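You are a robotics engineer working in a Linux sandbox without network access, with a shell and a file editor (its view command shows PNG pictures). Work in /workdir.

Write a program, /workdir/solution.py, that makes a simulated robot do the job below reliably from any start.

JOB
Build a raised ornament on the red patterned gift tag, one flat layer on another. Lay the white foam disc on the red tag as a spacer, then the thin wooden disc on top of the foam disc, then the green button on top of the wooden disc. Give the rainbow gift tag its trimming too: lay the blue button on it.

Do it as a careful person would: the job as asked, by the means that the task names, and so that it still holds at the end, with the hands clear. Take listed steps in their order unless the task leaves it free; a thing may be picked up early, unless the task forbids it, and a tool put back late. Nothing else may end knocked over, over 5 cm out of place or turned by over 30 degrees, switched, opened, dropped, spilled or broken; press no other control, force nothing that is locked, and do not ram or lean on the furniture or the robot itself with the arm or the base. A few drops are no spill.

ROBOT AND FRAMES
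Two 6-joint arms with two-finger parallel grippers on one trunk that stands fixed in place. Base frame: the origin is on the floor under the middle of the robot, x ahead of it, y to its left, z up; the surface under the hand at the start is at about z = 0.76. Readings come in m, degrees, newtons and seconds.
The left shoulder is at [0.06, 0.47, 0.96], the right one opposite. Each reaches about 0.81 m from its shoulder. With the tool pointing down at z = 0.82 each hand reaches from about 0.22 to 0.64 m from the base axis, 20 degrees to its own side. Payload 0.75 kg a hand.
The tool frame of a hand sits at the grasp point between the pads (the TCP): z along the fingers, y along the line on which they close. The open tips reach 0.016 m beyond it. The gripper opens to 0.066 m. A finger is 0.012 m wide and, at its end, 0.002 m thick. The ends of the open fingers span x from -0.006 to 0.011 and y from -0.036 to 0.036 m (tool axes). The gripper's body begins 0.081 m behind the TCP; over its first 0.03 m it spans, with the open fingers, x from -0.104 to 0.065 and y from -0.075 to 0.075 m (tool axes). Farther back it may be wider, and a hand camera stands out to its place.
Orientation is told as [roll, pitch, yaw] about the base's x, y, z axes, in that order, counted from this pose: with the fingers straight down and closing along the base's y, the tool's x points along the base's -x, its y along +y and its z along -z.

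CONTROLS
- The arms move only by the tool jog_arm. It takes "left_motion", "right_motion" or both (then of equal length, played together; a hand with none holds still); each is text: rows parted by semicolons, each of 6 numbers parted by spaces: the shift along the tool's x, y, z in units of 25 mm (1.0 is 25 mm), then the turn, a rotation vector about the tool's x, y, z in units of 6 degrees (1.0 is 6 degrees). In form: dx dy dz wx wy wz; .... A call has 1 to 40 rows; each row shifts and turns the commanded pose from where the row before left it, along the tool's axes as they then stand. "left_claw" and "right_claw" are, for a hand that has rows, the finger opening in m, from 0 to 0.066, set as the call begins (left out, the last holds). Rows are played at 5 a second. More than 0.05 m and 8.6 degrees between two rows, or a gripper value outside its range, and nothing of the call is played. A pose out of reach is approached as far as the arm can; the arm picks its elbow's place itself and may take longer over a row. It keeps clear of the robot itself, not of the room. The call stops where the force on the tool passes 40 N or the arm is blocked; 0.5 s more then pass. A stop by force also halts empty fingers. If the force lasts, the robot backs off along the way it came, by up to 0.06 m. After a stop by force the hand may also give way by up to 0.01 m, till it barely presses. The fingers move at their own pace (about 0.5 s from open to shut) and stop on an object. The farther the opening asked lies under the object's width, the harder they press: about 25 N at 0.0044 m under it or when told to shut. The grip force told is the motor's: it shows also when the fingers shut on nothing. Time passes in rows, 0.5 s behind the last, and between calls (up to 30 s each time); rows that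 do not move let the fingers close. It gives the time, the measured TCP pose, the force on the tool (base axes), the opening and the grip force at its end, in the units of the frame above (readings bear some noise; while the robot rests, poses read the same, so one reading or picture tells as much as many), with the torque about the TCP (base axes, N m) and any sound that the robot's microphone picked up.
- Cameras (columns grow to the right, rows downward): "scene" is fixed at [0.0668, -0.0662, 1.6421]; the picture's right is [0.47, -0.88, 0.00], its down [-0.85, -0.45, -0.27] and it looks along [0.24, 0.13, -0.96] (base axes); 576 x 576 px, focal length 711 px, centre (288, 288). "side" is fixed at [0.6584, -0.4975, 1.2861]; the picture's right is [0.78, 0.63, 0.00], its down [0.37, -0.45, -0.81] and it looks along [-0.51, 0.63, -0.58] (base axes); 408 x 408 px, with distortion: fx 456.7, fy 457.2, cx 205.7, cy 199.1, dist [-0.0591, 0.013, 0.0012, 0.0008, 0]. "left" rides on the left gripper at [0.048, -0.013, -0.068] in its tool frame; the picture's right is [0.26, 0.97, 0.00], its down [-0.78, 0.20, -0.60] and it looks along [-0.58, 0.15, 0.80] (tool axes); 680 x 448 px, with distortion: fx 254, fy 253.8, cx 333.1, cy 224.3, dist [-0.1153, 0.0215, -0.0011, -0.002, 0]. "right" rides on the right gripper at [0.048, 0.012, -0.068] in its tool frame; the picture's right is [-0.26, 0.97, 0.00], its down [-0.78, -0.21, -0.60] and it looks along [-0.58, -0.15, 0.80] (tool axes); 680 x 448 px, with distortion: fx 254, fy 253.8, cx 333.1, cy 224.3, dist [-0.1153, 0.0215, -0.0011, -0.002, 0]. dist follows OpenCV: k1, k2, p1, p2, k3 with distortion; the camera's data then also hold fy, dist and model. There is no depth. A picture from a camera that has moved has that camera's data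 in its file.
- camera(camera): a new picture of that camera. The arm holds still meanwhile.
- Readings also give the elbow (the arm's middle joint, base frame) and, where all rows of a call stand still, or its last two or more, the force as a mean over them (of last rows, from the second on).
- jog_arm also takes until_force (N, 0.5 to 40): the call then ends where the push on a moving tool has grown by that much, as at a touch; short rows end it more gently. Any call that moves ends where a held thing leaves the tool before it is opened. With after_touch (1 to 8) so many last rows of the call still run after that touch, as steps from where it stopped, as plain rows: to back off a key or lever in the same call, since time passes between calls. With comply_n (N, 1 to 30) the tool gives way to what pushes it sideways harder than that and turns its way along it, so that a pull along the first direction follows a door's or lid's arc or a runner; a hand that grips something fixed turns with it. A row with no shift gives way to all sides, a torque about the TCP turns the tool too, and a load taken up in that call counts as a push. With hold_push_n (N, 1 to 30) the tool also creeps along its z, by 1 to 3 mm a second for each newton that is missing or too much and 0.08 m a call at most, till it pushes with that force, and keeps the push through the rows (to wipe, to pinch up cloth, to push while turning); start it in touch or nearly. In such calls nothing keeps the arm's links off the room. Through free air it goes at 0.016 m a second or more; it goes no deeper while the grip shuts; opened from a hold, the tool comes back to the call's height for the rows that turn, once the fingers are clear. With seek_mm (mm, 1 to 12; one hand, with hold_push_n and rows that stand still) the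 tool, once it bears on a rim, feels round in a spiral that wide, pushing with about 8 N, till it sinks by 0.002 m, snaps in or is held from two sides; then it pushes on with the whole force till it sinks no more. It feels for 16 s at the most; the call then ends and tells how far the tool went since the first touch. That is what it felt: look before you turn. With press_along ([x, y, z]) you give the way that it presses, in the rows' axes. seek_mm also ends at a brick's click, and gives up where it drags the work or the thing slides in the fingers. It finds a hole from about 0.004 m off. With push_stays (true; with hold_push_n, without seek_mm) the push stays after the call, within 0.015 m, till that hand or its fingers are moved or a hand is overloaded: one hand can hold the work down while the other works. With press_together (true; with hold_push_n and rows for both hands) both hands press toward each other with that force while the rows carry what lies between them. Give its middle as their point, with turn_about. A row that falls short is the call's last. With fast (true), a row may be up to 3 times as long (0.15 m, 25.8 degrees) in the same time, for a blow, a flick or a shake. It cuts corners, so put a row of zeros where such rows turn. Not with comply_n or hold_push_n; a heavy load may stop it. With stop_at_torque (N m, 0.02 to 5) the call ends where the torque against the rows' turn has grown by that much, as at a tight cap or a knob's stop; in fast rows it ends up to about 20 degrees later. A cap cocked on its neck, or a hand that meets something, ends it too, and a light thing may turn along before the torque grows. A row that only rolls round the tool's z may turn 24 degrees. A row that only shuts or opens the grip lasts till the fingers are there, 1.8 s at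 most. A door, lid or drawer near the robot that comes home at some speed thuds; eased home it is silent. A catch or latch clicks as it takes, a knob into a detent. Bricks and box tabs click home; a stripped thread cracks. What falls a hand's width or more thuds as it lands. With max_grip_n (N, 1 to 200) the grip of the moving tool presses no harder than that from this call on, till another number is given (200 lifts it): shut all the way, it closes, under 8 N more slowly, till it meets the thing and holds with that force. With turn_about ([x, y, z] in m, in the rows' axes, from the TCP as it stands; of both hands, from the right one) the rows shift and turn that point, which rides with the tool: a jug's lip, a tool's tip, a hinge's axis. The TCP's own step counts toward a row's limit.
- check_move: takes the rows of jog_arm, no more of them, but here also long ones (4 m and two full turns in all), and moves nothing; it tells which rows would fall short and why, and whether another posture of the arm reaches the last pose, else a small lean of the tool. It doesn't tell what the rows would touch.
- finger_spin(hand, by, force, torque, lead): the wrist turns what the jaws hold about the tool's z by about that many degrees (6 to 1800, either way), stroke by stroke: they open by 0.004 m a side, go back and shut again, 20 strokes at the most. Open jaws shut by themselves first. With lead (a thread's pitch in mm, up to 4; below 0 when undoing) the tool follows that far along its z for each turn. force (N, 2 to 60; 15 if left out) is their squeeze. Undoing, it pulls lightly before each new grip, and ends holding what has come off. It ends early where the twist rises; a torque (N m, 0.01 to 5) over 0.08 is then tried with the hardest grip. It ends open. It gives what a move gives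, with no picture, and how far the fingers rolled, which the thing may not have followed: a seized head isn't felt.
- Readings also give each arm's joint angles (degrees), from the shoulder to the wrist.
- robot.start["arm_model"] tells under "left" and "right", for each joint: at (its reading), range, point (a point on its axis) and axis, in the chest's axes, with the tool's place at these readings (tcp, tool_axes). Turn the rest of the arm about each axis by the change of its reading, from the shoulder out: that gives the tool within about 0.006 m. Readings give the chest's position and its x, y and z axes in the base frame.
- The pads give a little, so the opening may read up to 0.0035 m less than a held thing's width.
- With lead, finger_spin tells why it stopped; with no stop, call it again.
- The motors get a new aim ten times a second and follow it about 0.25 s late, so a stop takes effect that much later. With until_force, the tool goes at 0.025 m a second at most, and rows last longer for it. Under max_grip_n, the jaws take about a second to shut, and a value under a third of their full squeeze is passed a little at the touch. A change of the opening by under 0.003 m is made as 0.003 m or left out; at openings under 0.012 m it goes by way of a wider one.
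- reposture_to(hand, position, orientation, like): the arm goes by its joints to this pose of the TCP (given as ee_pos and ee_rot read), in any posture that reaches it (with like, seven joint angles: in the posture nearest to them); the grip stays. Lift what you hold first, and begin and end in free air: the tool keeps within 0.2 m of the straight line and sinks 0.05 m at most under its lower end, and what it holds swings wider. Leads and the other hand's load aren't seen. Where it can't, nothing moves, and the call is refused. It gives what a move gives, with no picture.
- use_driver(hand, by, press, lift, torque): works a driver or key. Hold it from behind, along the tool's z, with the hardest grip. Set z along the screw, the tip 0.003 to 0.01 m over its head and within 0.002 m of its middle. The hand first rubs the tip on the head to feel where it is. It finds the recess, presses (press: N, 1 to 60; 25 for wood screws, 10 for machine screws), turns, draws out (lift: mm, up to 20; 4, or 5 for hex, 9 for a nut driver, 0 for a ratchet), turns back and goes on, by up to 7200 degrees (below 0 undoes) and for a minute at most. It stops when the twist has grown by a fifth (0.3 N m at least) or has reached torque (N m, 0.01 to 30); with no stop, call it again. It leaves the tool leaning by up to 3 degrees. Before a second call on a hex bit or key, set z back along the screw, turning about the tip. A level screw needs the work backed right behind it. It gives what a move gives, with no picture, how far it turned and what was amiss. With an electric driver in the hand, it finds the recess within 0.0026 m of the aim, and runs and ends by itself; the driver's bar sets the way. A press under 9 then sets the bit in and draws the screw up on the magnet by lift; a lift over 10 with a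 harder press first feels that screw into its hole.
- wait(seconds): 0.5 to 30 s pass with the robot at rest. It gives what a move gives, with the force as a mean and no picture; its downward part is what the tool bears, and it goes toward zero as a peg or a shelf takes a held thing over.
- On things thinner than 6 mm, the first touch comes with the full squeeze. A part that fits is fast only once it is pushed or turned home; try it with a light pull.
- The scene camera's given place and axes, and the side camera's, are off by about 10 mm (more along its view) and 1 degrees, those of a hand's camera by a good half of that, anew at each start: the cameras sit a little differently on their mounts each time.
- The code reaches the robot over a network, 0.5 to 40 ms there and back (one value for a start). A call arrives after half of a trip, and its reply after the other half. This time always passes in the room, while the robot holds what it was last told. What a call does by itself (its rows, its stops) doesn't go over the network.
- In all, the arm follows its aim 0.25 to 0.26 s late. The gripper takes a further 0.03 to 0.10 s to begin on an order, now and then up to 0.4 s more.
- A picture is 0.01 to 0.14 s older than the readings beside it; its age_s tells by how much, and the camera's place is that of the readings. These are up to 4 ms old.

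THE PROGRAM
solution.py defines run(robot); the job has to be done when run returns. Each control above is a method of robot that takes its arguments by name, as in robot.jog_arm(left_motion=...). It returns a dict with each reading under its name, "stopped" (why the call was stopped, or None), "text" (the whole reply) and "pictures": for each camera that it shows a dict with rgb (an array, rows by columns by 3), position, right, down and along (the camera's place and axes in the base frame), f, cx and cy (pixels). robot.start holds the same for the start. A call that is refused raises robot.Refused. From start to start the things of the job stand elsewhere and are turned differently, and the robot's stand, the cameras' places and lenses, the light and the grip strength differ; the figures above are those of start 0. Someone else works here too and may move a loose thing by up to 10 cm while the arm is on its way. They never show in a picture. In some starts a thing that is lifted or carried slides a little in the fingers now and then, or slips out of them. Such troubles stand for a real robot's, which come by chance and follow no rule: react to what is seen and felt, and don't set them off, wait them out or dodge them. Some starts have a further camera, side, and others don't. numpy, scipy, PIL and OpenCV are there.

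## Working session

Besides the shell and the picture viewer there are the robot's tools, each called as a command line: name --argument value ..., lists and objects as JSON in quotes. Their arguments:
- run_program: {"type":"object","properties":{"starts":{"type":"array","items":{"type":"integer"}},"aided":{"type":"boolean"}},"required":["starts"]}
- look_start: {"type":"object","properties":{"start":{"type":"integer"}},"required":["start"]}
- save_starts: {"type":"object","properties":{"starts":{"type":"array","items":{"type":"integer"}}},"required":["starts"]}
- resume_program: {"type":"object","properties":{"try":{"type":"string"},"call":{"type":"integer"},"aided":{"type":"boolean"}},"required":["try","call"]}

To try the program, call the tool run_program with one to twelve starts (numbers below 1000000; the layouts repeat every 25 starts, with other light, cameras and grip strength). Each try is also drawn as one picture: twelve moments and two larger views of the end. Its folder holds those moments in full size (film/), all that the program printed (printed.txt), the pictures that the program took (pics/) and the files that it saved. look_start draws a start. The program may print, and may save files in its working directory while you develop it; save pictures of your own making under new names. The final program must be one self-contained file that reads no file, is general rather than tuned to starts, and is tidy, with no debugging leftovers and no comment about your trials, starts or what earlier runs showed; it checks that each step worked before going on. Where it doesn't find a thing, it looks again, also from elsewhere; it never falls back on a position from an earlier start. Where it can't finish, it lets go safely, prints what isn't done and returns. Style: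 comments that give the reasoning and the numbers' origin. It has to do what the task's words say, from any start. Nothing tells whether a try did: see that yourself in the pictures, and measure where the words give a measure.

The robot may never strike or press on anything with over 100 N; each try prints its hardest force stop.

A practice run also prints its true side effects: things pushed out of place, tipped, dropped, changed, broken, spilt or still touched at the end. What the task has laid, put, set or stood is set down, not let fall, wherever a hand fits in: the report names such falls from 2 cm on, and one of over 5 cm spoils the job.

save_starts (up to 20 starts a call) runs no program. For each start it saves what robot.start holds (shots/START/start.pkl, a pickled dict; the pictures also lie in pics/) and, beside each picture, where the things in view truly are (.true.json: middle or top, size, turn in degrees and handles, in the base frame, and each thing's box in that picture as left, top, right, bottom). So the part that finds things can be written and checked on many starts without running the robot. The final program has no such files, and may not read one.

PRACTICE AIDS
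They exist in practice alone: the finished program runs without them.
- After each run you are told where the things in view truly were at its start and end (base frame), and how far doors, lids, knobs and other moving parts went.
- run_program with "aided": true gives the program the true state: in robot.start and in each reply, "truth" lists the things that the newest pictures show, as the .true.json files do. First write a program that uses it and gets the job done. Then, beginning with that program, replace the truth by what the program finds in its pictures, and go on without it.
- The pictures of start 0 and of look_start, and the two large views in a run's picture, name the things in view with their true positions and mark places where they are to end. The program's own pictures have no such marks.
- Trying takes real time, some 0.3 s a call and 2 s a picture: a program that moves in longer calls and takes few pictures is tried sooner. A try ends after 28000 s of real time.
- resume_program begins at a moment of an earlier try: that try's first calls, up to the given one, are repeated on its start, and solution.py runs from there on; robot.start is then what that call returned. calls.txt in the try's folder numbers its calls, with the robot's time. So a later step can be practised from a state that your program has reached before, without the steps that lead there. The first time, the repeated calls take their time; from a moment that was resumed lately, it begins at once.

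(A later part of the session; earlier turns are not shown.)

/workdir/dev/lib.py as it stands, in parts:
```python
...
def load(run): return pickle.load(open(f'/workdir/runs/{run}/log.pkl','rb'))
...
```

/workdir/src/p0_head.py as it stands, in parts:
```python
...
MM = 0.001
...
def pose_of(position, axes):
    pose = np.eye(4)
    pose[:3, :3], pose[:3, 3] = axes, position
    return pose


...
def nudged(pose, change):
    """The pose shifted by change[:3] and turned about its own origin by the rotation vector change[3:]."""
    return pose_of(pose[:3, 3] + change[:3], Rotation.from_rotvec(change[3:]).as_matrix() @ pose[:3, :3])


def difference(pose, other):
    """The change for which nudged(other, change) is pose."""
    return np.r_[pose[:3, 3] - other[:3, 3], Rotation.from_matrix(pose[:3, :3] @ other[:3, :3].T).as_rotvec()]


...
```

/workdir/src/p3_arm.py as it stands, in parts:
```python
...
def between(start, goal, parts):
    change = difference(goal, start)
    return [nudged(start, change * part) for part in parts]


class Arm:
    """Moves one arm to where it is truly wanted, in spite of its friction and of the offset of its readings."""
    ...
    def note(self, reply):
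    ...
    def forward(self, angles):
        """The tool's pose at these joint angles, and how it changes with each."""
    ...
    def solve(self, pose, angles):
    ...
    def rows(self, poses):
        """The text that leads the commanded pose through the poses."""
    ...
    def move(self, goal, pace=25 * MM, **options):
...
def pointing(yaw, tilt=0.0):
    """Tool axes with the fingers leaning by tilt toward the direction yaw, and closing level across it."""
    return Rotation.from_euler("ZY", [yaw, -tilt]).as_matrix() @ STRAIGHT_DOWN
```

```bash
cd /workdir; cut -c1-175 runs/006_start2/printed.txt | sed -n 1,62p
```

```text
far 0 e [-0.8 -0.6 -0.6] [ 0.08  0.06 -0.08] way [-1 -1  1  0 -1 -1] short [ 0.05  0.09 -0.27 -0.12  0.18  0.04] lag [-0.88 -0.63 -0.27  0.98  0.33  0.48]
hov 0 e [ 0.6  0.4 -0.3] [ 0.02  0.14 -0.08] way [ 0  1  1 -1 -1  0] short [ 0.06 -0.19  0.24 -0.14 -0.15  0.07] lag [-0.93 -0.56 -0.39  0.82  0.52  0.43]
hov 1 e [-0.2 -0.1 -1.6] [ 0.14 -0.02  0.02] way [ 1 -1  1 -1 -1  1] short [ 0.05 -0.13 -0.2  -0.14  0.43  0.16] lag [-1.04 -0.62 -0.05  0.78  0.36  0.56]
hov 2 e [0.1 0.1 0.1] [-0.06  0.08 -0.08] way [ 1 -1 -1 -1  1  1] short [-0.   -0.06  0.12 -0.   -0.16 -0.09] lag [-1.09 -0.53 -0.1   0.77  0.4   0.43]
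low 0 e [-0.4  0.   1.1] [ 0.14 -0.02  0.02] way [-1  1  1  0 -1 -1] short [ 0.02  0.24 -0.12 -0.14 -0.02  0.14] lag [-1.01 -0.56 -0.11  0.96  0.3   0.42]
low 1 e [ 0.7  0.7 -0.4] [0.   0.   0.02] way [ 0  1 -1 -1  0  1] short [-0.02 -0.19  0.22 -0.   -0.03 -0.01] lag [-1.07 -0.39 -0.11  0.81  0.37  0.42]
low 2 e [ 0.3  1.1 -0.8] [0.16 0.12 0.02] way [ 0 -1  1  0 -1  0] short [-0.   -0.23  0.19 -0.29  0.04  0.22] lag [-1.26 -0.33 -0.08  0.74  0.52  0.44]
low 3 e [-1.4 -0.8 -0.1] [-0.06  0.08  0.12] way [ 0 -1  1 -1  1  1] short [-0.03  0.16 -0.3   0.    0.04  0.08] lag [-1.13 -0.42 -0.07  0.79  0.28  0.47]
low 4 e [-0.4 -0.1  0.1] [-0.04  0.22 -0.08] way [-1  1 -1  0  1  1] short [ 0.03 -0.03  0.08 -0.14 -0.25  0.04] lag [-1.14 -0.36 -0.14  0.76  0.3   0.27]
z0.8070 0 e [-0.3  0.7  1. ] [-0.02 -0.14 -0.18] way [ 1  1  1 -1 -1  1] short [-0.17  0.16 -0.01  0.14 -0.05 -0.46] lag [-1.09 -0.36 -0.18  0.89  0.29  0.25]
z0.8060 0 e [-0.6  0.3 -0.1] [0.02 0.14 0.12] way [-1  1  0  1 -1 -1] short [-0.04 -0.02  0.01 -0.14 -0.09  0.18] lag [-1.1  -0.36 -0.25  0.88  0.29  0.23]
z0.8050 0 e [0.4 0.1 0.7] [-0.08 -0.06  0.22] way [-1  1  1 -1 -1  1] short [-0.03  0.05  0.11  0.14 -0.16  0.08] lag [-1.08 -0.33 -0.38  0.92  0.38  0.18]
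z0.8040 0 e [0.6 0.2 0.5] [ 0.14 -0.02 -0.38] way [-1  1  1  1 -1  1] short [ 0.09  0.04  0.07 -0.15 -0.01 -0.19] lag [-1.07 -0.31 -0.39  0.95  0.44  0.18]
z0.8047 0 e [ 0.5 -0.1  0.3] [ 0.06 -0.08  0.32] way [ 1 -1  1 -1  1 -1] short [ 0.06  0.04  0.01 -0.    0.05  0.38] lag [-1.04 -0.3  -0.37  0.96  0.45  0.22]
up 0 e [-0.8  0.3 -0.6] [0.   0.   0.12] way [ 1 -1 -1  0  1  1] short [-0.11 -0.01 -0.13  0.    0.15  0.  ] lag [-1.05 -0.41 -0.33  0.95  0.41  0.34]
far 0 e [ 0.6 -1.4 -4.9] [-0.58  0.44 -0.09] way [ 1  1 -1  1  1 -1] short [ 0.12 -0.71  0.41  0.08 -0.42 -0.02] lag [-1.26 -0.08 -0.45  0.39  0.53 -0.  ]
hov 0 e [0.5 0.8 2.3] [ 0.15 -0.17 -0.34] way [ 1  1  1  1 -1 -1] short [-0.04  0.16  0.15  0.08 -0.06 -0.42] lag [-1.21 -0.04 -0.51  0.51  0.65 -0.02]
hov 1 e [ 1.9 -0.9  0.2] [-0.04 -0.09  0.06] way [-1  1  1  1 -1 -1] short [ 0.18 -0.09  0.22  0.07 -0.1   0.22] lag [-1.24  0.03 -0.59  0.44  0.82 -0.05]
hov 2 e [-0.8  0.7 -0.7] [-0.04 -0.09  0.06] way [ 1 -1  1  1 -1  1] short [-0.15 -0.03 -0.09  0.11  0.16 -0.11] lag [-1.27 -0.   -0.46  0.43  0.75 -0.  ]
low 0 e [-0.5  0.2  0.4] [-0.04 -0.09 -0.04] way [-1  1  1  1 -1 -1] short [-0.09  0.1  -0.12  0.12  0.06 -0.17] lag [-1.23 -0.04 -0.41  0.51  0.66  0.01]
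low 1 e [-0.3 -0.4  0.5] [-0.09  0.04  0.08] way [-1  1 -1  1  1 -1] short [-0.    0.08 -0.05  0.04 -0.13  0.05] lag [-1.21 -0.07 -0.45  0.58  0.64 -0.09]
low 2 e [0.  0.  0.6] [0.04 0.09 0.09] way [ 0  1 -1  1 -1  1] short [ 0.04  0.02  0.08 -0.12 -0.15  0.17] lag [-1.2  -0.01 -0.57  0.6   0.67 -0.14]
low 3 e [ 0.2 -0.3 -0.2] [ 0.09 -0.04  0.08] way [ 1  0  1 -1 -1  1] short [ 0.05  0.06 -0.17 -0.07  0.19  0.17] lag [-1.2  -0.06 -0.42  0.6   0.53 -0.08]
z0.8070 0 e [ 0.9 -0.4 -1.5] [-0.04 -0.09 -0.34] way [ 1  1 -1 -1 -1  1] short [ 0.05 -0.16  0.01  0.14  0.21 -0.33] lag [-1.25 -0.06 -0.25  0.47  0.53 -0.02]
z0.8060 0 e [-0.3 -0.1 -0.4] [-0.06  0.13 -0.01] way [ 1 -1  1  1  1 -1] short [ 0.   -0.07  0.06 -0.06 -0.12  0.01] lag [-1.31 -0.04 -0.28  0.45  0.58 -0.11]
z0.8050 0 e [0.  0.2 0.6] [ 0.04  0.09 -0.01] way [ 0  0  1 -1 -1  0] short [ 0.02 -0.    0.13 -0.1  -0.17  0.04] lag [-1.31  0.   -0.42  0.45  0.68 -0.16]
z0.8040 0 e [ 0.2 -0.2 -0.1] [-0.26 -0.11 -0.05] way [ 0  1  1 -1 -1  1] short [-0.07 -0.08  0.15  0.32 -0.18 -0.26] lag [-1.33  0.05 -0.56  0.38  0.8  -0.21]
z0.8047 0 e [-0.3  1.1 -1.3] [ 0.19 -0.07 -0.02] way [-1 -1  1  1 -1 -1] short [-0.08 -0.12 -0.06 -0.08  0.37 -0.05] lag [-1.42  0.03 -0.26  0.35  0.76 -0.1 ]
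up 0 e [-0.8 -0.8 -5.4] [-0.39  0.37  0.21] way [ 1 -1 -1 -1  1  1] short [ 0.01 -0.58  0.05 -0.03 -0.02  0.22] lag [-1.89  0.07 -0.27  0.17  0.77 -0.12]
far 0 e [-0.3 -1.6  3.2] [ 0.28 -0.23  0.07] way [ 1 -1  1  0  1  1] short [ 0.06  0.74 -0.54  0.04  0.16  0.11] lag [-1.3  -0.09 -0.22  0.39  0.34  0.01]
hov 0 e [1.2 0.5 2.8] [ 0.31 -0.32 -0.03] way [ 0  1  1  0 -1  1] short [ 0.05  0.37 -0.01  0.13  0.07 -0.05] lag [-1.19 -0.09 -0.16  0.69  0.34  0.03]
hov 1 e [-0.6  0.  -1.1] [-0.12  0.07  0.07] way [ 1  1  0  1  1 -1] short [-0.07 -0.14  0.    0.02  0.   -0.01] lag [-1.23 -0.09 -0.16  0.57  0.34  0.03]
hov 2 e [ 0.5 -0.5 -1.1] [-0.16 -0.15  0.07] way [-1 -1  0  0  0  0] short [-0.01 -0.12 -0.04  0.27  0.11 -0.09] lag [-1.33 -0.09 -0.16  0.54  0.34  0.03]
low 0 e [0.4 0.1 1.8] [ 0.09 -0.29 -0.23] way [-1  1  1  1 -1 -1] short [-0.05  0.28 -0.08  0.24  0.03 -0.43] lag [-1.25 -0.12 -0.13  0.76  0.27  0.04]
low 1 e [ 1.4 -1.4 -0.8] [-0.19 -0.06 -0.23] way [-1  1 -1  1  1 -1] short [ 0.18 -0.1  -0.01  0.19 -0.02 -0.16] lag [-1.27 -0.12 -0.14  0.68  0.27  0.02]
low 2 e [-0.5 -0.1 -0.8] [-0.1  -0.03  0.07] way [ 1 -1  0  1  0 -1] short [-0.08 -0.07 -0.06  0.1   0.07 -0.07] lag [-1.33 -0.12 -0.14  0.66  0.27  0.02]
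low 3 e [0.2 1.2 0.1] [ 0.15 -0.16  0.07] way [-1 -1 -1  1  1 -1] short [-0.09 -0.04  0.1   0.06  0.16 -0.05] lag [-1.36 -0.04 -0.09  0.65  0.3   0.15]
low 4 e [0.1 1.  0.2] [0.19 0.06 0.27] way [-1 -1  1  1  1 -1] short [ 0.01 -0.04  0.13 -0.19  0.04  0.4 ] lag [-1.4  -0.01 -0.08  0.63  0.4   0.18]
z0.8070 0 e [ 1.  -0.1  1.9] [-0.04 -0.22  0.17] way [ 0  1  1 -1 -1  1] short [ 0.02  0.19  0.1   0.26 -0.2   0.04] lag [-1.34  0.02 -0.24  0.79  0.48  0.12]
z0.8060 0 e [-0.3 -0.5  0. ] [-0.09  0.29 -0.13] way [ 0  1  1  1 -1  1] short [ 0.09 -0.03  0.06 -0.24 -0.26  0.11] lag [-1.35  0.04 -0.45  0.76  0.53  0.05]
z0.8050 0 e [ 0.8 -1.2 -0.9] [-0.32  0.01 -0.13] way [ 1  1  1 -1 -1  1] short [ 0.1  -0.16  0.08  0.21 -0.19 -0.16] lag [-1.4   0.07 -0.6   0.63  0.59 -0.01]
z0.8040 0 e [ 0.5  0.6 -0.4] [ 0.18 -0.26 -0.13] way [ 1 -1  1  1 -1 -1] short [-0.04 -0.01 -0.08  0.15  0.38 -0.26] lag [-1.41  0.04 -0.29  0.63  0.53  0.11]
z0.8047 0 e [-0.1  0.1 -1.1] [ 0.    0.   -0.13] way [-1 -1 -1  1  1 -1] short [-0.02 -0.13 -0.02 -0.    0.15 -0.15] lag [-1.51  0.02 -0.24  0.59  0.52  0.23]
up 0 e [-0.6 -2.3 -1.4] [-0.25  0.13 -0.03] way [ 1 -1 -1  0  1  1] short [ 0.09  0.05 -0.41  0.03  0.08  0.04] lag [-1.47 -0.31 -0.22  0.61  0.4   0.29]
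far 0 e [-1.2  1.2 -0.3] [-0.03  0.28  0.45] way [-1  1 -1  1  1 -1] short [-0.06 -0.26  0.47 -0.31 -0.41  0.44] lag [-1.55  0.07 -0.34  0.4   0.54 -0.04]
hov 0 e [-0.2  1.   0.2] [0.11 0.29 0.18] way [ 0  1  1 -1 -1  1] short [ 0.03 -0.25  0.55 -0.38 -0.4   0.32] lag [-1.63  0.24 -0.66  0.2   0.98 -0.16]
hov 1 e [-0.1 -1.1 -2.9] [-0.21  0.06 -0.23] way [ 1 -1  1 -1 -1  1] short [ 0.01 -0.14 -0.27  0.17  0.21 -0.27] lag [-1.74  0.15 -0.5   0.16  0.76 -0.1 ]
hov 2 e [-0.4 -0.2 -1.4] [ 0.05  0.21 -0.05] way [ 0 -1 -1  1  1 -1] short [ 0.04 -0.07 -0.11 -0.21  0.09  0.05] lag [-1.8   0.06 -0.47  0.13  0.73 -0.02]
low 0 e [-0.2 -0.5  6.6] [ 0.1  -0.34  0.05] way [-1  1  1 -1 -1 -1] short [-0.04  0.92 -0.54  0.21 -0.07 -0.06] lag [-1.52 -0.1  -0.53  0.87  0.3  -0.05]
low 1 e [-0.5  0.2 -0.6] [0.06 0.07 0.03] way [-1  1 -1  1 -1 -1] short [-0.02 -0.   -0.12 -0.11  0.12  0.04] lag [-1.52 -0.19 -0.44  0.87  0.26 -0.01]
low 2 e [-0.2  0.4  0.2] [0.14 0.01 0.03] way [ 0  0 -1 -1  1  1] short [-0.01  0.05 -0.08 -0.12  0.13  0.05] lag [-1.52 -0.26 -0.4   0.87  0.24  0.09]
z0.8070 0 e [-0.2  0.1 -2.3] [-0.09  0.2   0.03] way [ 0  1  1 -1 -1  1] short [ 0.01 -0.34  0.26 -0.12 -0.11  0.08] lag [-1.62 -0.18 -0.49  0.59  0.44  0.06]
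z0.8060 0 e [ 0.3  0.8 -0.6] [0.06 0.07 0.03] way [ 0 -1  1 -1 -1  1] short [ 0.01 -0.27  0.41 -0.12 -0.14  0.07] lag [-1.84 -0.06 -0.6   0.51  0.77  0.01]
z0.8050 0 e [-0.2 -1.1 -3.4] [-0.35  0.05  0.15] way [ 0 -1  1 -1 -1  1] short [ 0.   -0.27 -0.09  0.18  0.06  0.1 ] lag [-2.06 -0.08 -0.55  0.43  0.7   0.03]
z0.8040 0 e [ 0.3 -0.7 -2.3] [ 0.01 -0.14 -0.23] way [ 0 -1 -1  1 -1  1] short [ 0.02 -0.02 -0.44  0.17  0.56 -0.27] lag [-2.07 -0.43 -0.11  0.42  0.57  0.2 ]
z0.8047 0 e [ 0.1 -0.4  0.6] [-0.14 -0.01  0.07] way [ 0 -1 -1  1  1 -1] short [ 0.01  0.03  0.08  0.09 -0.21  0.06] lag [-2.05 -0.37 -0.17  0.43  0.59  0.03]
up 0 e [0.5 0.4 0.1] [ 0.08 -0.06  0.1 ] way [ 1 -1 -1  0  1  1] short [ 0.02 -0.08  0.16 -0.04  0.02  0.13] lag [-2.12 -0.24 -0.16  0.4   0.64  0.05]
park 0 e [-1.7  1.   4.8] [ 1.3  -1.1  -0.09] way [-1 -1  0  0  1 -1] short [ 0.53  1.43 -0.58 -1.25  0.39  0.92] lag [-0.97 -0.24 -0.04  0.84  0.64  0.36]
far 0 e [-0.5  0.1 -1.4] [ 0.    0.   -0.02] way [ 1  1  1  0 -1 -1] short [-0.04 -0.08 -0.2   0.    0.29 -0.02] lag [-0.97 -0.61 -0.19  0.88  0.39  0.51]
hov 0 e [-0.4  0.2  1.2] [ 0.06  0.08 -0.02] way [ 0  1  1  0 -1  0] short [-0.01  0.17  0.03 -0.   -0.3   0.  ] lag [-0.92 -0.6  -0.43  1.02  0.41  0.42]
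hov 1 e [-0.2  0.1 -0.8] [0.2  0.1  0.08] way [ 0  1  1  0 -1  0] short [-0.06 -0.17  0.08  0.14 -0.11 -0.24] lag [-0.98 -0.58 -0.52  0.88  0.47  0.38]
hov 2 e [ 1.  -0.2 -0.9] [-0.04 -0.22  0.18] way [-1 -1  1  1 -1 -1] short [ 0.01 -0.15  0.01  0.14  0.34 -0.26] lag [-1.1  -0.57 -0.25  0.84  0.49  0.48]
```

```bash
cd /workdir; cat > dev/t_ctl2.py <<'E'


def run(robot):
    import pickle
    np.set_printoptions(precision=2,suppress=True,linewidth=190)
    log=[]
    side,s='right',-1
    a=Arm(robot,side)
    def play(tag,aims):
        r=a.play(aims)
        J=a.forward(a.angles)[1]
        tau=J.T@np.r_[r[side+'_wrist_force'],r[side+'_wrist_torque']]
        log.append((tag,r['t'],aims[-1],a.angles,tau,r[side+'_joint angles']))
        print(tag,r['t'],'c',np.degrees(aims[-1]-q0),'q',np.degrees(a.angles-q0),'lag',np.degrees(aims[-1]-a.angles),'tau',tau)
    for p,tilt in(((.43,s*.05),8),((.35,s*.2),0)):
        yaw=np.arctan2(p[1]-s*.47,p[0]-.06)
        G=pose_of([p[0],p[1],.83],pointing(yaw,np.radians(tilt)))
        a.move(G);q0=a.solve(G,a.angles)
        for j,amp in((1,2.),(2,1.6),(4,1.2)):
            for k in list(range(0,9))+list(range(6,-9,-2))+list(range(-7,9,1))+[8,8,8,4,0,0,0]:
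                play('j%d'%j,[q0+np.eye(6)[j]*np.radians(amp*k/8)])
        for i in range(6):
            a.play([q0]*20);play('w',[q0])
    pickle.dump(log,open('log.pkl','wb'))
E
cat src/p0_head.py src/p3_arm.py dev/t_ctl2.py > solution.py
```

```text
(no output)
```

run_program --starts '[2]' --aided true

```text
start 2: the program ran to its end; ended at 242 s after 266 calls; force stops 0; side effects: none; picture: runs/007_start2/film.png
truly, at the start (base frame, m): spare dauber foam middle [0.415, -0.086, 0.763], turned -138.0 degrees; red gift tag middle [0.383, 0.026, 0.76], turned 15.0 degrees; wooden disc middle [0.504, 0.07, 0.762], turned -114.0 degrees; green button middle [0.466, -0.135, 0.761], turned -114.0 degrees; blue button middle [0.488, 0.133, 0.761], turned 62.0 degrees; rainbow gift tag middle [0.333, 0.198, 0.761], turned 127.0 degrees; gem picker pen middle [0.611, -0.26, 0.765], turned 83.0 degrees; tweezer leg middle [0.621, -0.313, 0.764], turned to -0.0 degrees (shut 0.0, open 5.0); steel tweezers middle [0.612, -0.318, 0.764], turned 177.0 degrees; glue cap middle [0.715, -0.24, 0.77], turned -90.0 degrees; green blank tag middle [0.605, 0.462, 0.76], turned -96.0 degrees; craft mat middle [0.715, 0.0, 0.761], turned -90.0 degrees; white blank tag middle [0.755, 0.268, 0.76], turned -87.0 degrees; cream blank tag middle [0.75, 0.342, 0.76], turned -94.0 degrees; gold glitter word middle [0.77, -0.15, 0.763], turned -90.0 degrees; clear mounting tape middle [0.776, 0.199, 0.765], turned -90.0 degrees
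truly, at the end (base frame, m): spare dauber foam middle [0.415, -0.086, 0.763], turned -138.0 degrees; red gift tag middle [0.383, 0.026, 0.76], turned 15.0 degrees; wooden disc middle [0.504, 0.07, 0.762], turned -114.0 degrees; green button middle [0.466, -0.135, 0.761], turned -114.0 degrees; blue button middle [0.488, 0.133, 0.761], turned 62.0 degrees; rainbow gift tag middle [0.333, 0.198, 0.761], turned 127.0 degrees; green blank tag middle [0.605, 0.462, 0.76], turned -96.0 degrees; white blank tag middle [0.755, 0.268, 0.76], turned -87.0 degrees; gold gem box lid middle [0.723, -0.375, 0.776], turned to -0.0 degrees (shut 0.0, open 150.0); gold gem box middle [0.725, -0.375, 0.768], turned -104.0 degrees; cream blank tag middle [0.75, 0.342, 0.76], turned -94.0 degrees; craft mat middle [0.715, 0.0, 0.761], turned -90.0 degrees; clear mounting tape middle [0.776, 0.199, 0.765], turned -90.0 degrees; gold glitter word middle [0.77, -0.15, 0.763], turned -90.0 degrees; blue blank tag middle [0.61, 0.538, 0.76], turned -85.0 degrees; vellum backing middle [0.77, 0.11, 0.762], turned -90.0 degrees
truly, parts that move: tweezer leg turns from 0 (shut) to 5 (open) degrees: -0 at the start, -0 to -0 on the way, -0 at the end; gold gem box lid turns from 0 (shut) to 150 (open) degrees: -0 at the start, -0 to -0 on the way, -0 at the end
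 [0.  0.  0.  0.  0.9 0. ] q [-0.06 -0.08  0.27  0.13  0.91 -0.08] lag [ 0.06  0.08 -0.27 -0.13 -0.01  0.08] tau [ 0.3   1.4   0.82  0.03 -0.34 -0.03]
j4 204.9 c [0.   0.   0.   0.   1.05 0.  ] q [-0.05 -0.05  0.19  0.13  1.06 -0.07] lag [ 0.05  0.05 -0.19 -0.13 -0.01  0.07] tau [ 0.06  0.45 -0.23  0.08 -0.26  0.02]
j4 205.6 c [0.  0.  0.  0.  1.2 0. ] q [-0.09 -0.14  0.31  0.12  1.14 -0.11] lag [ 0.09  0.14 -0.31 -0.12  0.06  0.11] tau [0.39 1.25 1.64 0.23 0.23 0.03]
j4 206.3 c [0.  0.  0.  0.  1.2 0. ] q [-0.06 -0.14  0.29 -0.    1.26 -0.01] lag [ 0.06  0.14 -0.29  0.   -0.06  0.01] tau [ 0.23  0.67 -0.11  0.15 -0.24  0.04]
j4 207.0 c [0.  0.  0.  0.  1.2 0. ] q [-0.06 -0.14  0.29 -0.    1.26 -0.01] lag [ 0.06  0.14 -0.29  0.   -0.06  0.01] tau [-0.17  0.58 -0.2  -0.02 -0.3  -0.  ]
j4 207.8 c [0.  0.  0.  0.  1.2 0. ] q [-0.06 -0.14  0.25 -0.    1.29 -0.01] lag [ 0.06  0.14 -0.25  0.   -0.09  0.01] tau [ 0.18  0.63  0.05  0.13 -0.19  0.03]
j4 208.5 c [0.  0.  0.  0.  0.6 0. ] q [-0.12 -0.18  0.22 -0.01  1.16 -0.16] lag [ 0.12  0.18 -0.22  0.01 -0.56  0.16] tau [ 0.19  0.95  0.9  -0.05  0.55 -0.06]
j4 209.2 c [0. 0. 0. 0. 0. 0.] q [-0.08 -0.16  0.22  0.13  0.24 -0.21] lag [ 0.08  0.16 -0.22 -0.13 -0.24  0.21] tau [ 0.19  0.02 -1.07 -0.05 -0.38 -0.05]
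j4 209.9 c [0. 0. 0. 0. 0. 0.] q [-0.08 -0.16  0.22  0.13  0.24 -0.21] lag [ 0.08  0.16 -0.22 -0.13 -0.24  0.21] tau [-0.44  0.65  0.21 -0.17  0.07  0.01]
j4 210.6 c [0. 0. 0. 0. 0. 0.] q [-0.09 -0.21  0.29  0.13  0.13 -0.22] lag [ 0.09  0.21 -0.29 -0.13 -0.13  0.22] tau [0.15 0.52 0.19 0.05 0.08 0.  ]
w 215.8 c [0. 0. 0. 0. 0. 0.] q [-0.1  -0.18  0.19  0.13  0.19 -0.22] lag [ 0.1   0.18 -0.19 -0.13 -0.19  0.22] tau [-0.1   0.25 -0.08 -0.08 -0.02 -0.03]
w 221.1 c [0. 0. 0. 0. 0. 0.] q [-0.14 -0.2   0.22  0.26  0.08 -0.35] lag [ 0.14  0.2  -0.22 -0.26 -0.08  0.35] tau [ 0.06  0.45  0.07  0.02 -0.04  0.03]
w 226.3 c [0. 0. 0. 0. 0. 0.] q [-0.14 -0.26  0.27  0.26 -0.01 -0.25] lag [ 0.14  0.26 -0.27 -0.26  0.01  0.25] tau [-0.2   0.24 -0.07 -0.13 -0.05 -0.04]
w 231.5 c [0. 0. 0. 0. 0. 0.] q [-0.14 -0.25  0.23  0.26  0.02 -0.24] lag [ 0.14  0.25 -0.23 -0.26 -0.02  0.24] tau [-0.01  0.19 -0.36 -0.01 -0.28 -0.02]
w 236.8 c [0. 0. 0. 0. 0. 0.] q [-0.15 -0.25  0.2   0.26  0.05 -0.25] lag [ 0.15  0.25 -0.2  -0.26 -0.05  0.25] tau [-0.06  0.14 -0.01 -0.04 -0.01 -0.02]
w 242.0 c [0. 0. 0. 0. 0. 0.] q [-0.15 -0.24  0.16  0.26  0.08 -0.25] lag [ 0.15  0.24 -0.16 -0.26 -0.08  0.25] tau [ 0.15  0.25 -0.04  0.06 -0.11  0.  ]
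```

```bash
cd /workdir; python3 - <<'E'
import pickle,numpy as np
np.set_printoptions(precision=2,suppress=True,linewidth=190)
L=pickle.load(open('runs/007_start2/log.pkl','rb'))
n=len(L)//2
q0=L[0][2]
for tag,t,c,q,tau,ja in L[:n]:
    print(tag,t,'c',np.degrees(c-q0)[[1,2,4]],'q',np.degrees(q-q0)[[1,2,4]],'tau',tau[[1,2,4]],np.array(ja)[[1,3,5]])
E
```

```text
j1 4.7 c [0. 0. 0.] q [ 0.19  0.09 -0.19] tau [0.99 1.79 0.81] [44.3 66.7 61.1]
j1 5.4 c [0.25 0.   0.  ] q [ 0.19  0.1  -0.19] tau [-0.71 -0.97 -0.42] [44.3 66.7 61.2]
j1 6.1 c [0.5 0.  0. ] q [0.24 0.02 0.04] tau [0.36 2.2  1.58] [44.3 66.7 61.3]
j1 6.8 c [0.75 0.   0.  ] q [ 0.22  0.08 -0.2 ] tau [-3.47 -3.35 -1.11] [44.3 66.7 61.1]
j1 7.5 c [1. 0. 0.] q [ 0.55 -0.    0.16] tau [1.7  5.45 3.64] [44.6 66.7 61.4]
j1 8.2 c [1.25 0.   0.  ] q [0.64 0.01 0.05] tau [-0.85  1.21  1.61] [44.7 66.7 61.3]
j1 8.9 c [1.5 0.  0. ] q [ 1.09 -0.09  0.2 ] tau [1.24 4.73 3.24] [45.1 66.7 61.4]
j1 9.7 c [1.75 0.   0.  ] q [ 1.14 -0.1   0.06] tau [-2.74 -1.86 -0.16] [45.2 66.7 61.3]
j1 10.4 c [2. 0. 0.] q [ 1.35 -0.02 -0.02] tau [-1.41  0.06  0.69] [45.4 66.7 61.3]
j1 11.1 c [1.5 0.  0. ] q [1.32 0.02 0.16] tau [1.48 3.95 2.52] [45.4 66.6 61.5]
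j1 11.8 c [1. 0. 0.] q [ 1.33 -0.07  0.34] tau [2.5  5.04 2.89] [45.4 66.6 61.7]
j1 12.5 c [0.5 0.  0. ] q [ 1.33 -0.21  0.38] tau [ 0.52 -0.59 -0.44] [45.4 66.5 61.7]
j1 13.2 c [0. 0. 0.] q [ 1.36 -0.59  0.72] tau [3.32 3.79 1.52] [45.4 66.2 62. ]
j1 13.9 c [-0.5  0.   0. ] q [ 1.3  -0.54  0.64] tau [ 3.05  0.98 -0.52] [45.4 66.1 62. ]
j1 14.7 c [-1.  0.  0.] q [ 1.13 -0.56  0.63] tau [ 2.27 -0.52 -1.3 ] [45.2 66.1 62. ]
j1 15.4 c [-1.5  0.   0. ] q [ 0.35 -0.58  0.43] tau [ 0.05 -4.55 -3.57] [44.4 66.1 61.7]
j1 16.1 c [-2.  0.  0.] q [ 0.04 -0.59  0.55] tau [ 1.43 -1.95 -2.13] [44.1 66.1 61.8]
j1 16.8 c [-1.75  0.    0.  ] q [-0.03 -0.52  0.45] tau [ 1.95 -0.61 -1.29] [44.1 66.1 61.8]
j1 17.5 c [-1.5  0.   0. ] q [-0.06 -0.5   0.45] tau [ 2.16  1.03 -0.28] [44.1 66.1 61.8]
j1 18.2 c [-1.25  0.    0.  ] q [-0.03 -0.63  0.56] tau [-1.22 -4.71 -3.16] [44.1 66.1 61.8]
j1 18.9 c [-1.  0.  0.] q [-0.03 -0.63  0.56] tau [1.98 1.82 0.45] [44.  66.1 61.8]
j1 19.6 c [-0.75  0.    0.  ] q [-0.07 -0.54  0.41] tau [-2.01 -4.66 -2.79] [44.  66.1 61.7]
j1 20.4 c [-0.5  0.   0. ] q [-0.04 -0.35  0.3 ] tau [-0.05 -0.22 -0.38] [44.  66.3 61.5]
j1 21.1 c [-0.25  0.    0.  ] q [-0.04 -0.35  0.3 ] tau [ 0.03 -0.12 -0.08] [44.  66.3 61.5]
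j1 21.8 c [0. 0. 0.] q [-0.1  -0.26  0.45] tau [1.84 4.79 2.97] [44.  66.3 61.8]
j1 22.5 c [0.25 0.   0.  ] q [-0.09 -0.29  0.48] tau [0.47 3.16 2.45] [44.  66.3 61.8]
j1 23.3 c [0.5 0.  0. ] q [-0.03 -0.36  0.18] tau [-1.65 -0.22  0.47] [44.1 66.3 61.5]
j1 24.0 c [0.75 0.   0.  ] q [ 0.23 -0.4   0.47] tau [-1.91 -1.91 -0.52] [44.3 66.3 61.7]
j1 24.7 c [1. 0. 0.] q [ 0.52 -0.28  0.37] tau [1.81 4.98 3.12] [44.6 66.3 61.7]
j1 25.4 c [1.25 0.   0.  ] q [ 0.6  -0.42  0.53] tau [-1.83 -0.67  0.45] [44.6 66.3 61.7]
j1 26.2 c [1.5 0.  0. ] q [ 0.81 -0.25  0.34] tau [-1.24  0.09  0.7 ] [45.  66.3 61.7]
j1 26.9 c [1.75 0.   0.  ] q [ 1.41 -0.31  0.3 ] tau [1.39 4.65 3.07] [45.5 66.3 61.6]
j1 27.6 c [2. 0. 0.] q [ 1.52 -0.47  0.45] tau [-2.43 -1.82 -0.25] [45.5 66.3 61.6]
j1 28.3 c [2. 0. 0.] q [ 1.49 -0.34  0.35] tau [-2.52 -1.68 -0.09] [45.6 66.3 61.6]
j1 29.0 c [2. 0. 0.] q [ 1.5  -0.3   0.31] tau [-2.08 -1.38 -0.05] [45.6 66.4 61.6]
j1 29.7 c [2. 0. 0.] q [ 1.49 -0.27  0.28] tau [-1.74 -0.98  0.13] [45.6 66.4 61.6]
j1 30.4 c [1. 0. 0.] q [ 1.47 -0.26  0.5 ] tau [2.5  4.5  2.44] [45.6 66.4 61.8]
j1 31.2 c [0. 0. 0.] q [ 1.49 -0.36  0.58] tau [ 1.42 -1.48 -1.61] [45.6 66.3 61.8]
j1 31.9 c [0. 0. 0.] q [ 1.43 -0.29  0.46] tau [ 1.64 -0.65 -1.1 ] [45.5 66.3 61.8]
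j1 32.6 c [0. 0. 0.] q [ 1.45 -0.39  0.54] tau [ 1.46 -0.51 -0.95] [45.5 66.3 61.8]
j2 33.3 c [0. 0. 0.] q [ 1.45 -0.43  0.58] tau [ 1.76 -0.34 -0.96] [45.5 66.3 61.8]
j2 34.0 c [0.  0.2 0. ] q [ 1.38 -0.32  0.34] tau [ 0.32 -2.24 -1.88] [45.5 66.3 61.7]
j2 34.7 c [0.  0.4 0. ] q [ 1.41 -0.26  0.46] tau [-1.29 -5.72 -3.97] [45.5 66.4 61.7]
j2 35.4 c [0.  0.6 0. ] q [1.45 0.09 0.17] tau [-1.32 -5.66 -3.89] [45.5 66.9 61.4]
j2 36.1 c [0.  0.8 0. ] q [1.35 0.27 0.49] tau [ 2.57  1.23 -0.29] [45.4 66.9 61.8]
j2 36.9 c [0. 1. 0.] q [1.4 0.3 0.5] tau [-1.43 -5.73 -3.88] [45.4 67.  61.8]
j2 37.7 c [0.  1.2 0. ] q [1.34 0.76 0.2 ] tau [-1.09 -5.38 -3.72] [45.4 67.4 61.5]
j2 38.4 c [0.  1.4 0. ] q [1.37 1.21 0.13] tau [-0.53 -5.1  -3.83] [45.4 67.9 61.4]
j2 39.1 c [0.  1.6 0. ] q [1.36 1.2  0.14] tau [-0.2  -4.08 -3.25] [45.4 68.  61.4]
j2 39.9 c [0.  1.2 0. ] q [1.32 1.12 0.46] tau [2.79 1.55 0.1 ] [45.4 67.8 61.8]
j2 40.6 c [0.  0.8 0. ] q [1.3  0.59 0.62] tau [3.81 3.67 1.28] [45.3 67.3 61.9]
j2 41.4 c [0.  0.4 0. ] q [1.28 0.12 0.69] tau [3.09 2.61 0.86] [45.3 66.9 61.9]
j2 42.2 c [0. 0. 0.] q [ 1.21 -0.09  0.28] tau [ 2.35  0.74 -0.34] [45.3 66.5 61.6]
j2 43.0 c [ 0.  -0.4  0. ] q [ 1.21 -0.3   0.49] tau [3.91 3.79 1.5 ] [45.3 66.4 61.7]
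j2 43.7 c [ 0.  -0.8  0. ] q [ 1.1  -1.14  0.74] tau [2.32 1.99 0.75] [45.2 65.4 62.1]
j2 44.4 c [ 0.  -1.2  0. ] q [ 1.12 -1.33  0.7 ] tau [4.22 4.4  1.96] [45.2 65.3 62.1]
j2 45.1 c [ 0.  -1.6  0. ] q [ 1.15 -1.95  0.8 ] tau [2.28 1.88 0.68] [45.2 64.8 62.1]
j2 45.8 c [ 0.  -1.4  0. ] q [ 1.14 -2.01  0.67] tau [-0.77 -4.46 -3.15] [45.2 64.7 61.9]
j2 46.5 c [ 0.  -1.2  0. ] q [ 1.13 -1.91  0.48] tau [-1.37 -5.12 -3.46] [45.2 64.8 61.7]
j2 47.2 c [ 0. -1.  0.] q [ 1.09 -1.57  0.47] tau [-0.77 -4.76 -3.49] [45.2 65.1 61.7]
j2 48.0 c [ 0.  -0.8  0. ] q [ 1.08 -1.41  0.43] tau [ 0.16 -2.29 -2.  ] [45.2 65.3 61.7]
j2 48.7 c [ 0.  -0.6  0. ] q [ 1.03 -1.28  0.35] tau [-2.23 -5.34 -3.41] [45.2 65.3 61.7]
j2 49.4 c [ 0.  -0.4  0. ] q [ 1.01 -0.86  0.25] tau [-1.64 -5.23 -3.4 ] [45.2 65.7 61.6]
j2 50.1 c [ 0.  -0.2  0. ] q [ 1.05 -0.95  0.39] tau [-0.88 -3.78 -2.79] [45.1 65.7 61.6]
j2 50.8 c [0. 0. 0.] q [ 1.02 -0.4   0.18] tau [-1.29 -4.58 -3.12] [45.1 66.2 61.6]
j2 51.5 c [0.  0.2 0. ] q [ 1.01 -0.29  0.18] tau [-1.68 -5.06 -3.32] [45.1 66.3 61.6]
j2 52.2 c [0.  0.4 0. ] q [ 1.   -0.17  0.17] tau [-1.81 -5.19 -3.48] [45.1 66.4 61.6]
j2 53.0 c [0.  0.6 0. ] q [1.   0.32 0.08] tau [-0.17 -2.24 -1.76] [45.1 67.  61.4]
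j2 53.7 c [0.  0.8 0. ] q [1.   0.32 0.08] tau [-1.33 -4.91 -3.47] [45.1 67.  61.4]
j2 54.4 c [0. 1. 0.] q [0.99 0.59 0.23] tau [ 1.09 -0.04 -0.72] [45.1 67.2 61.6]
j2 55.1 c [0.  1.2 0. ] q [1.03 0.58 0.4 ] tau [-1.63 -5.14 -3.5 ] [45.1 67.3 61.6]
j2 55.8 c [0.  1.4 0. ] q [0.98 1.34 0.08] tau [-1.57 -5.86 -3.88] [45.1 68.  61.4]
j2 56.5 c [0.  1.6 0. ] q [0.99 1.31 0.2 ] tau [ 0.89 -0.87 -1.33] [45.1 68.1 61.4]
j2 57.2 c [0.  1.6 0. ] q [0.98 1.31 0.21] tau [ 0.81 -0.84 -1.23] [45.  68.1 61.4]
j2 57.9 c [0.  1.6 0. ] q [0.98 1.3  0.22] tau [ 0.95 -0.78 -1.25] [45.  68.1 61.4]
j2 58.6 c [0.  1.6 0. ] q [0.97 1.3  0.23] tau [ 1.27 -0.29 -0.98] [45.  68.1 61.4]
j2 59.4 c [0.  0.8 0. ] q [0.92 1.35 0.23] tau [2.84 2.15 0.78] [45.  68.  61.5]
j2 60.1 c [0. 0. 0.] q [0.89 0.11 0.4 ] tau [4.11 4.38 1.67] [45.  66.8 61.7]
j2 60.8 c [0. 0. 0.] q [0.88 0.03 0.48] tau [3.25 3.57 1.36] [44.9 66.7 61.7]
j2 61.5 c [0. 0. 0.] q [0.84 0.05 0.42] tau [2.56 2.35 0.76] [44.9 66.7 61.8]
j4 62.2 c [0. 0. 0.] q [ 0.87 -0.05  0.48] tau [2.71 2.15 0.56] [44.9 66.7 61.8]
j4 62.9 c [0.   0.   0.15] q [ 0.87 -0.12  0.55] tau [ 0.88 -1.25 -1.29] [44.9 66.6 61.8]
j4 63.6 c [0.  0.  0.3] q [ 0.8  -0.01  0.51] tau [ 0.86 -1.2  -1.29] [44.9 66.6 61.8]
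j4 64.3 c [0.   0.   0.45] q [ 0.76 -0.03  0.67] tau [3.49 4.51 2.04] [44.9 66.6 62. ]
j4 65.1 c [0.  0.  0.6] q [ 0.78 -0.13  0.74] tau [-0.09 -1.98 -1.52] [44.9 66.5 62.1]
j4 65.8 c [0.   0.   0.75] q [ 0.78 -0.13  0.75] tau [ 0.07 -1.73 -1.37] [44.9 66.5 62. ]
j4 66.5 c [0.  0.  0.9] q [ 0.78 -0.13  0.75] tau [-1.49 -4.52 -3.1 ] [44.9 66.5 62.1]
j4 67.2 c [0.   0.   1.05] q [ 0.79 -0.15  1.35] tau [3.16 3.84 1.63] [44.8 66.6 62.6]
j4 67.9 c [0.  0.  1.2] q [ 0.79 -0.19  1.4 ] tau [2.74 3.57 1.58] [44.8 66.5 62.7]
j4 68.6 c [0.  0.  0.9] q [ 0.75 -0.14  1.29] tau [3.1  3.51 1.39] [44.8 66.5 62.7]
j4 69.3 c [0.  0.  0.6] q [ 0.75 -0.19  1.14] tau [ 0.96 -0.1  -0.22] [44.8 66.5 62.4]
j4 70.1 c [0.  0.  0.3] q [ 0.74 -0.21  1.06] tau [0.7  0.14 0.1 ] [44.8 66.5 62.4]
j4 70.8 c [0. 0. 0.] q [ 0.74 -0.2   0.26] tau [-0.98 -3.2  -2.  ] [44.8 66.5 61.6]
j4 71.5 c [ 0.   0.  -0.3] q [ 0.69 -0.2   0.2 ] tau [3.54 4.58 2.11] [44.8 66.4 61.6]
j4 72.2 c [ 0.   0.  -0.6] q [ 0.66 -0.19  0.03] tau [ 0.27 -0.1   0.04] [44.8 66.4 61.4]
j4 72.9 c [ 0.   0.  -0.9] q [ 0.65 -0.23 -0.02] tau [3.09 4.64 2.73] [44.8 66.3 61.4]
j4 73.6 c [ 0.   0.  -1.2] q [ 0.68 -0.34 -0.84] tau [-1.11 -3.55 -2.23] [44.8 66.3 60.5]
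j4 74.3 c [ 0.    0.   -1.05] q [ 0.7  -0.18 -1.02] tau [-1.35 -4.62 -2.98] [44.8 66.5 60.3]
j4 75.0 c [ 0.   0.  -0.9] q [ 0.74 -0.22 -0.92] tau [-2.06 -4.94 -3.02] [44.8 66.5 60.3]
j4 75.9 c [ 0.    0.   -0.75] q [ 0.7  -0.12 -0.48] tau [1.11 0.74 0.1 ] [44.8 66.5 60.9]
j4 76.6 c [ 0.   0.  -0.6] q [ 0.69 -0.12 -0.47] tau [ 1.1  -0.31 -0.65] [44.7 66.5 60.9]
j4 77.3 c [ 0.    0.   -0.45] q [ 0.73 -0.17 -0.37] tau [-1.61 -4.99 -3.23] [44.7 66.6 60.9]
j4 78.1 c [ 0.   0.  -0.3] q [ 0.61  0.04 -0.05] tau [2.17 2.35 0.87] [44.7 66.6 61.3]
j4 78.8 c [ 0.    0.   -0.15] q [ 0.62  0.01 -0.03] tau [ 0.23 -0.8  -0.62] [44.7 66.6 61.3]
j4 79.5 c [0. 0. 0.] q [ 0.61  0.01 -0.02] tau [-0.39 -2.62 -1.77] [44.7 66.6 61.3]
j4 80.2 c [0.   0.   0.15] q [ 0.61  0.01 -0.02] tau [-1.77 -5.   -3.29] [44.7 66.6 61.3]
j4 81.0 c [0.  0.  0.3] q [ 0.61 -0.04  0.53] tau [2.54 3.5  1.61] [44.7 66.6 61.8]
j4 81.7 c [0.   0.   0.45] q [ 0.61 -0.08  0.57] tau [2.55 3.24 1.39] [44.7 66.6 61.8]
j4 82.4 c [0.  0.  0.6] q [0.56 0.   0.43] tau [ 0.71 -0.23 -0.6 ] [44.7 66.6 61.8]
j4 83.1 c [0.   0.   0.75] q [ 0.57 -0.1   1.13] tau [3.27 4.67 2.29] [44.7 66.5 62.5]
j4 83.8 c [0.  0.  0.9] q [ 0.6  -0.19  1.2 ] tau [3.3  4.61 2.29] [44.7 66.5 62.5]
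j4 84.5 c [0.   0.   1.05] q [ 0.61 -0.26  1.25] tau [1.37 1.1  0.3 ] [44.7 66.5 62.5]
j4 85.2 c [0.  0.  1.2] q [ 0.61 -0.27  1.57] tau [2.59 3.13 1.29] [44.7 66.5 62.8]
j4 85.9 c [0.  0.  1.2] q [ 0.6  -0.31  1.61] tau [1.93 2.84 1.3 ] [44.6 66.4 62.8]
j4 86.7 c [0.  0.  1.2] q [ 0.61 -0.35  1.63] tau [2.51 2.7  0.96] [44.6 66.4 62.9]
j4 87.4 c [0.  0.  1.2] q [ 0.55 -0.27  1.52] tau [2.09 2.47 0.96] [44.6 66.4 62.9]
j4 88.1 c [0.  0.  0.6] q [ 0.55 -0.28  1.23] tau [0.62 0.24 0.22] [44.6 66.4 62.6]
j4 88.8 c [0. 0. 0.] q [ 0.59 -0.42  1.22] tau [2.08 3.48 2.29] [44.6 66.3 62.4]
j4 89.5 c [0. 0. 0.] q [ 0.55 -0.38  1.03] tau [2.02 3.17 2.06] [44.6 66.3 62.3]
j4 90.2 c [0. 0. 0.] q [ 0.51 -0.33  0.92] tau [1.78 3.03 2.03] [44.6 66.3 62.3]
w 95.5 c [0. 0. 0.] q [ 0.54 -0.55  0.92] tau [1.16 1.51 0.94] [44.6 66.1 62.2]
w 100.7 c [0. 0. 0.] q [ 0.47 -0.54  0.76] tau [0.41 0.49 0.35] [44.6 66.  62.2]
w 105.9 c [0. 0. 0.] q [ 0.52 -0.7   0.88] tau [0.   0.12 0.18] [44.6 66.  62.1]
w 111.2 c [0. 0. 0.] q [ 0.46 -0.67  0.81] tau [0.36 0.31 0.16] [44.6 66.  62.1]
w 116.4 c [0. 0. 0.] q [ 0.48 -0.73  0.86] tau [0.15 0.24 0.19] [44.6 66.  62.1]
w 121.6 c [0. 0. 0.] q [ 0.41 -0.63  0.71] tau [ 0.26 -0.08 -0.13] [44.5 65.9 62.1]
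```

```bash
cd /workdir; cat > dev/t_ctl3.py <<'E'


def run(robot):
    import pickle
    np.set_printoptions(precision=1,suppress=True,linewidth=190)
    side,s='right',-1
    a=Arm(robot,side)
    def send(tag,poses):
        r=robot.jog_arm(right_motion=a.rows(poses));a.command=poses[-1];a.note(r)
        c=difference(a.command,G);q=difference(a.reading,G)
        F=Z.T@np.array(r[side+'_wrist_force']);T=Z.T@np.array(r[side+'_wrist_torque'])
        f=lambda d:np.r_[(Z.T@d[:3])*1000,np.degrees(Z.T@d[3:])[1]]
        print(tag,'c',f(c)[[0,2,3]],'q',f(q),'F',F[[0,2]],'%.2f'%T[1],np.array(r[side+'_joint angles'])[[1,3,5]])
    for p,tilt in(((.43,s*.05),8),):
        yaw=np.arctan2(p[1]-s*.47,p[0]-.06);Z=Rotation.from_euler('z',yaw).as_matrix()
        G=pose_of([p[0],p[1],.83],pointing(yaw,np.radians(tilt)))
        P=lambda r=0,z=0,t=0:nudged(G,np.r_[Z@[r*MM,0,z*MM],Z@[0,np.radians(t),0]])
        send('in',between(a.command,P(z=30),np.arange(1,13)/12))
        send('dn',[P(z=20),P(z=10),P()])
        for z in np.arange(-.7,-10,-.7):send('z',[P(z=z)])
        for z in np.arange(-8,18,1.5):send('z',[P(z=z)])
        send('up',[P(z=30)]);send('dn',[P(z=20),P(z=10),P()])
        for r in list(np.arange(.7,8,.7))+list(np.arange(7,-6,-1)):send('r',[P(r=r)])
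        send('up',[P(z=30)]);send('dn',[P(z=20),P(z=10),P()])
        for t in list(np.arange(.2,2.1,.2))+list(np.arange(1.8,-1.5,-.3)):send('t',[P(t=t)])
        for r in(0,0,1,2,3,-3,0):
            send('up',[P(r=r,z=30)]);send('dn',[P(r=r,z=20),P(r=r,z=10),P(r=r)])
E
cat src/p0_head.py src/p3_arm.py dev/t_ctl3.py > solution.py
```

```text
(no output)
```

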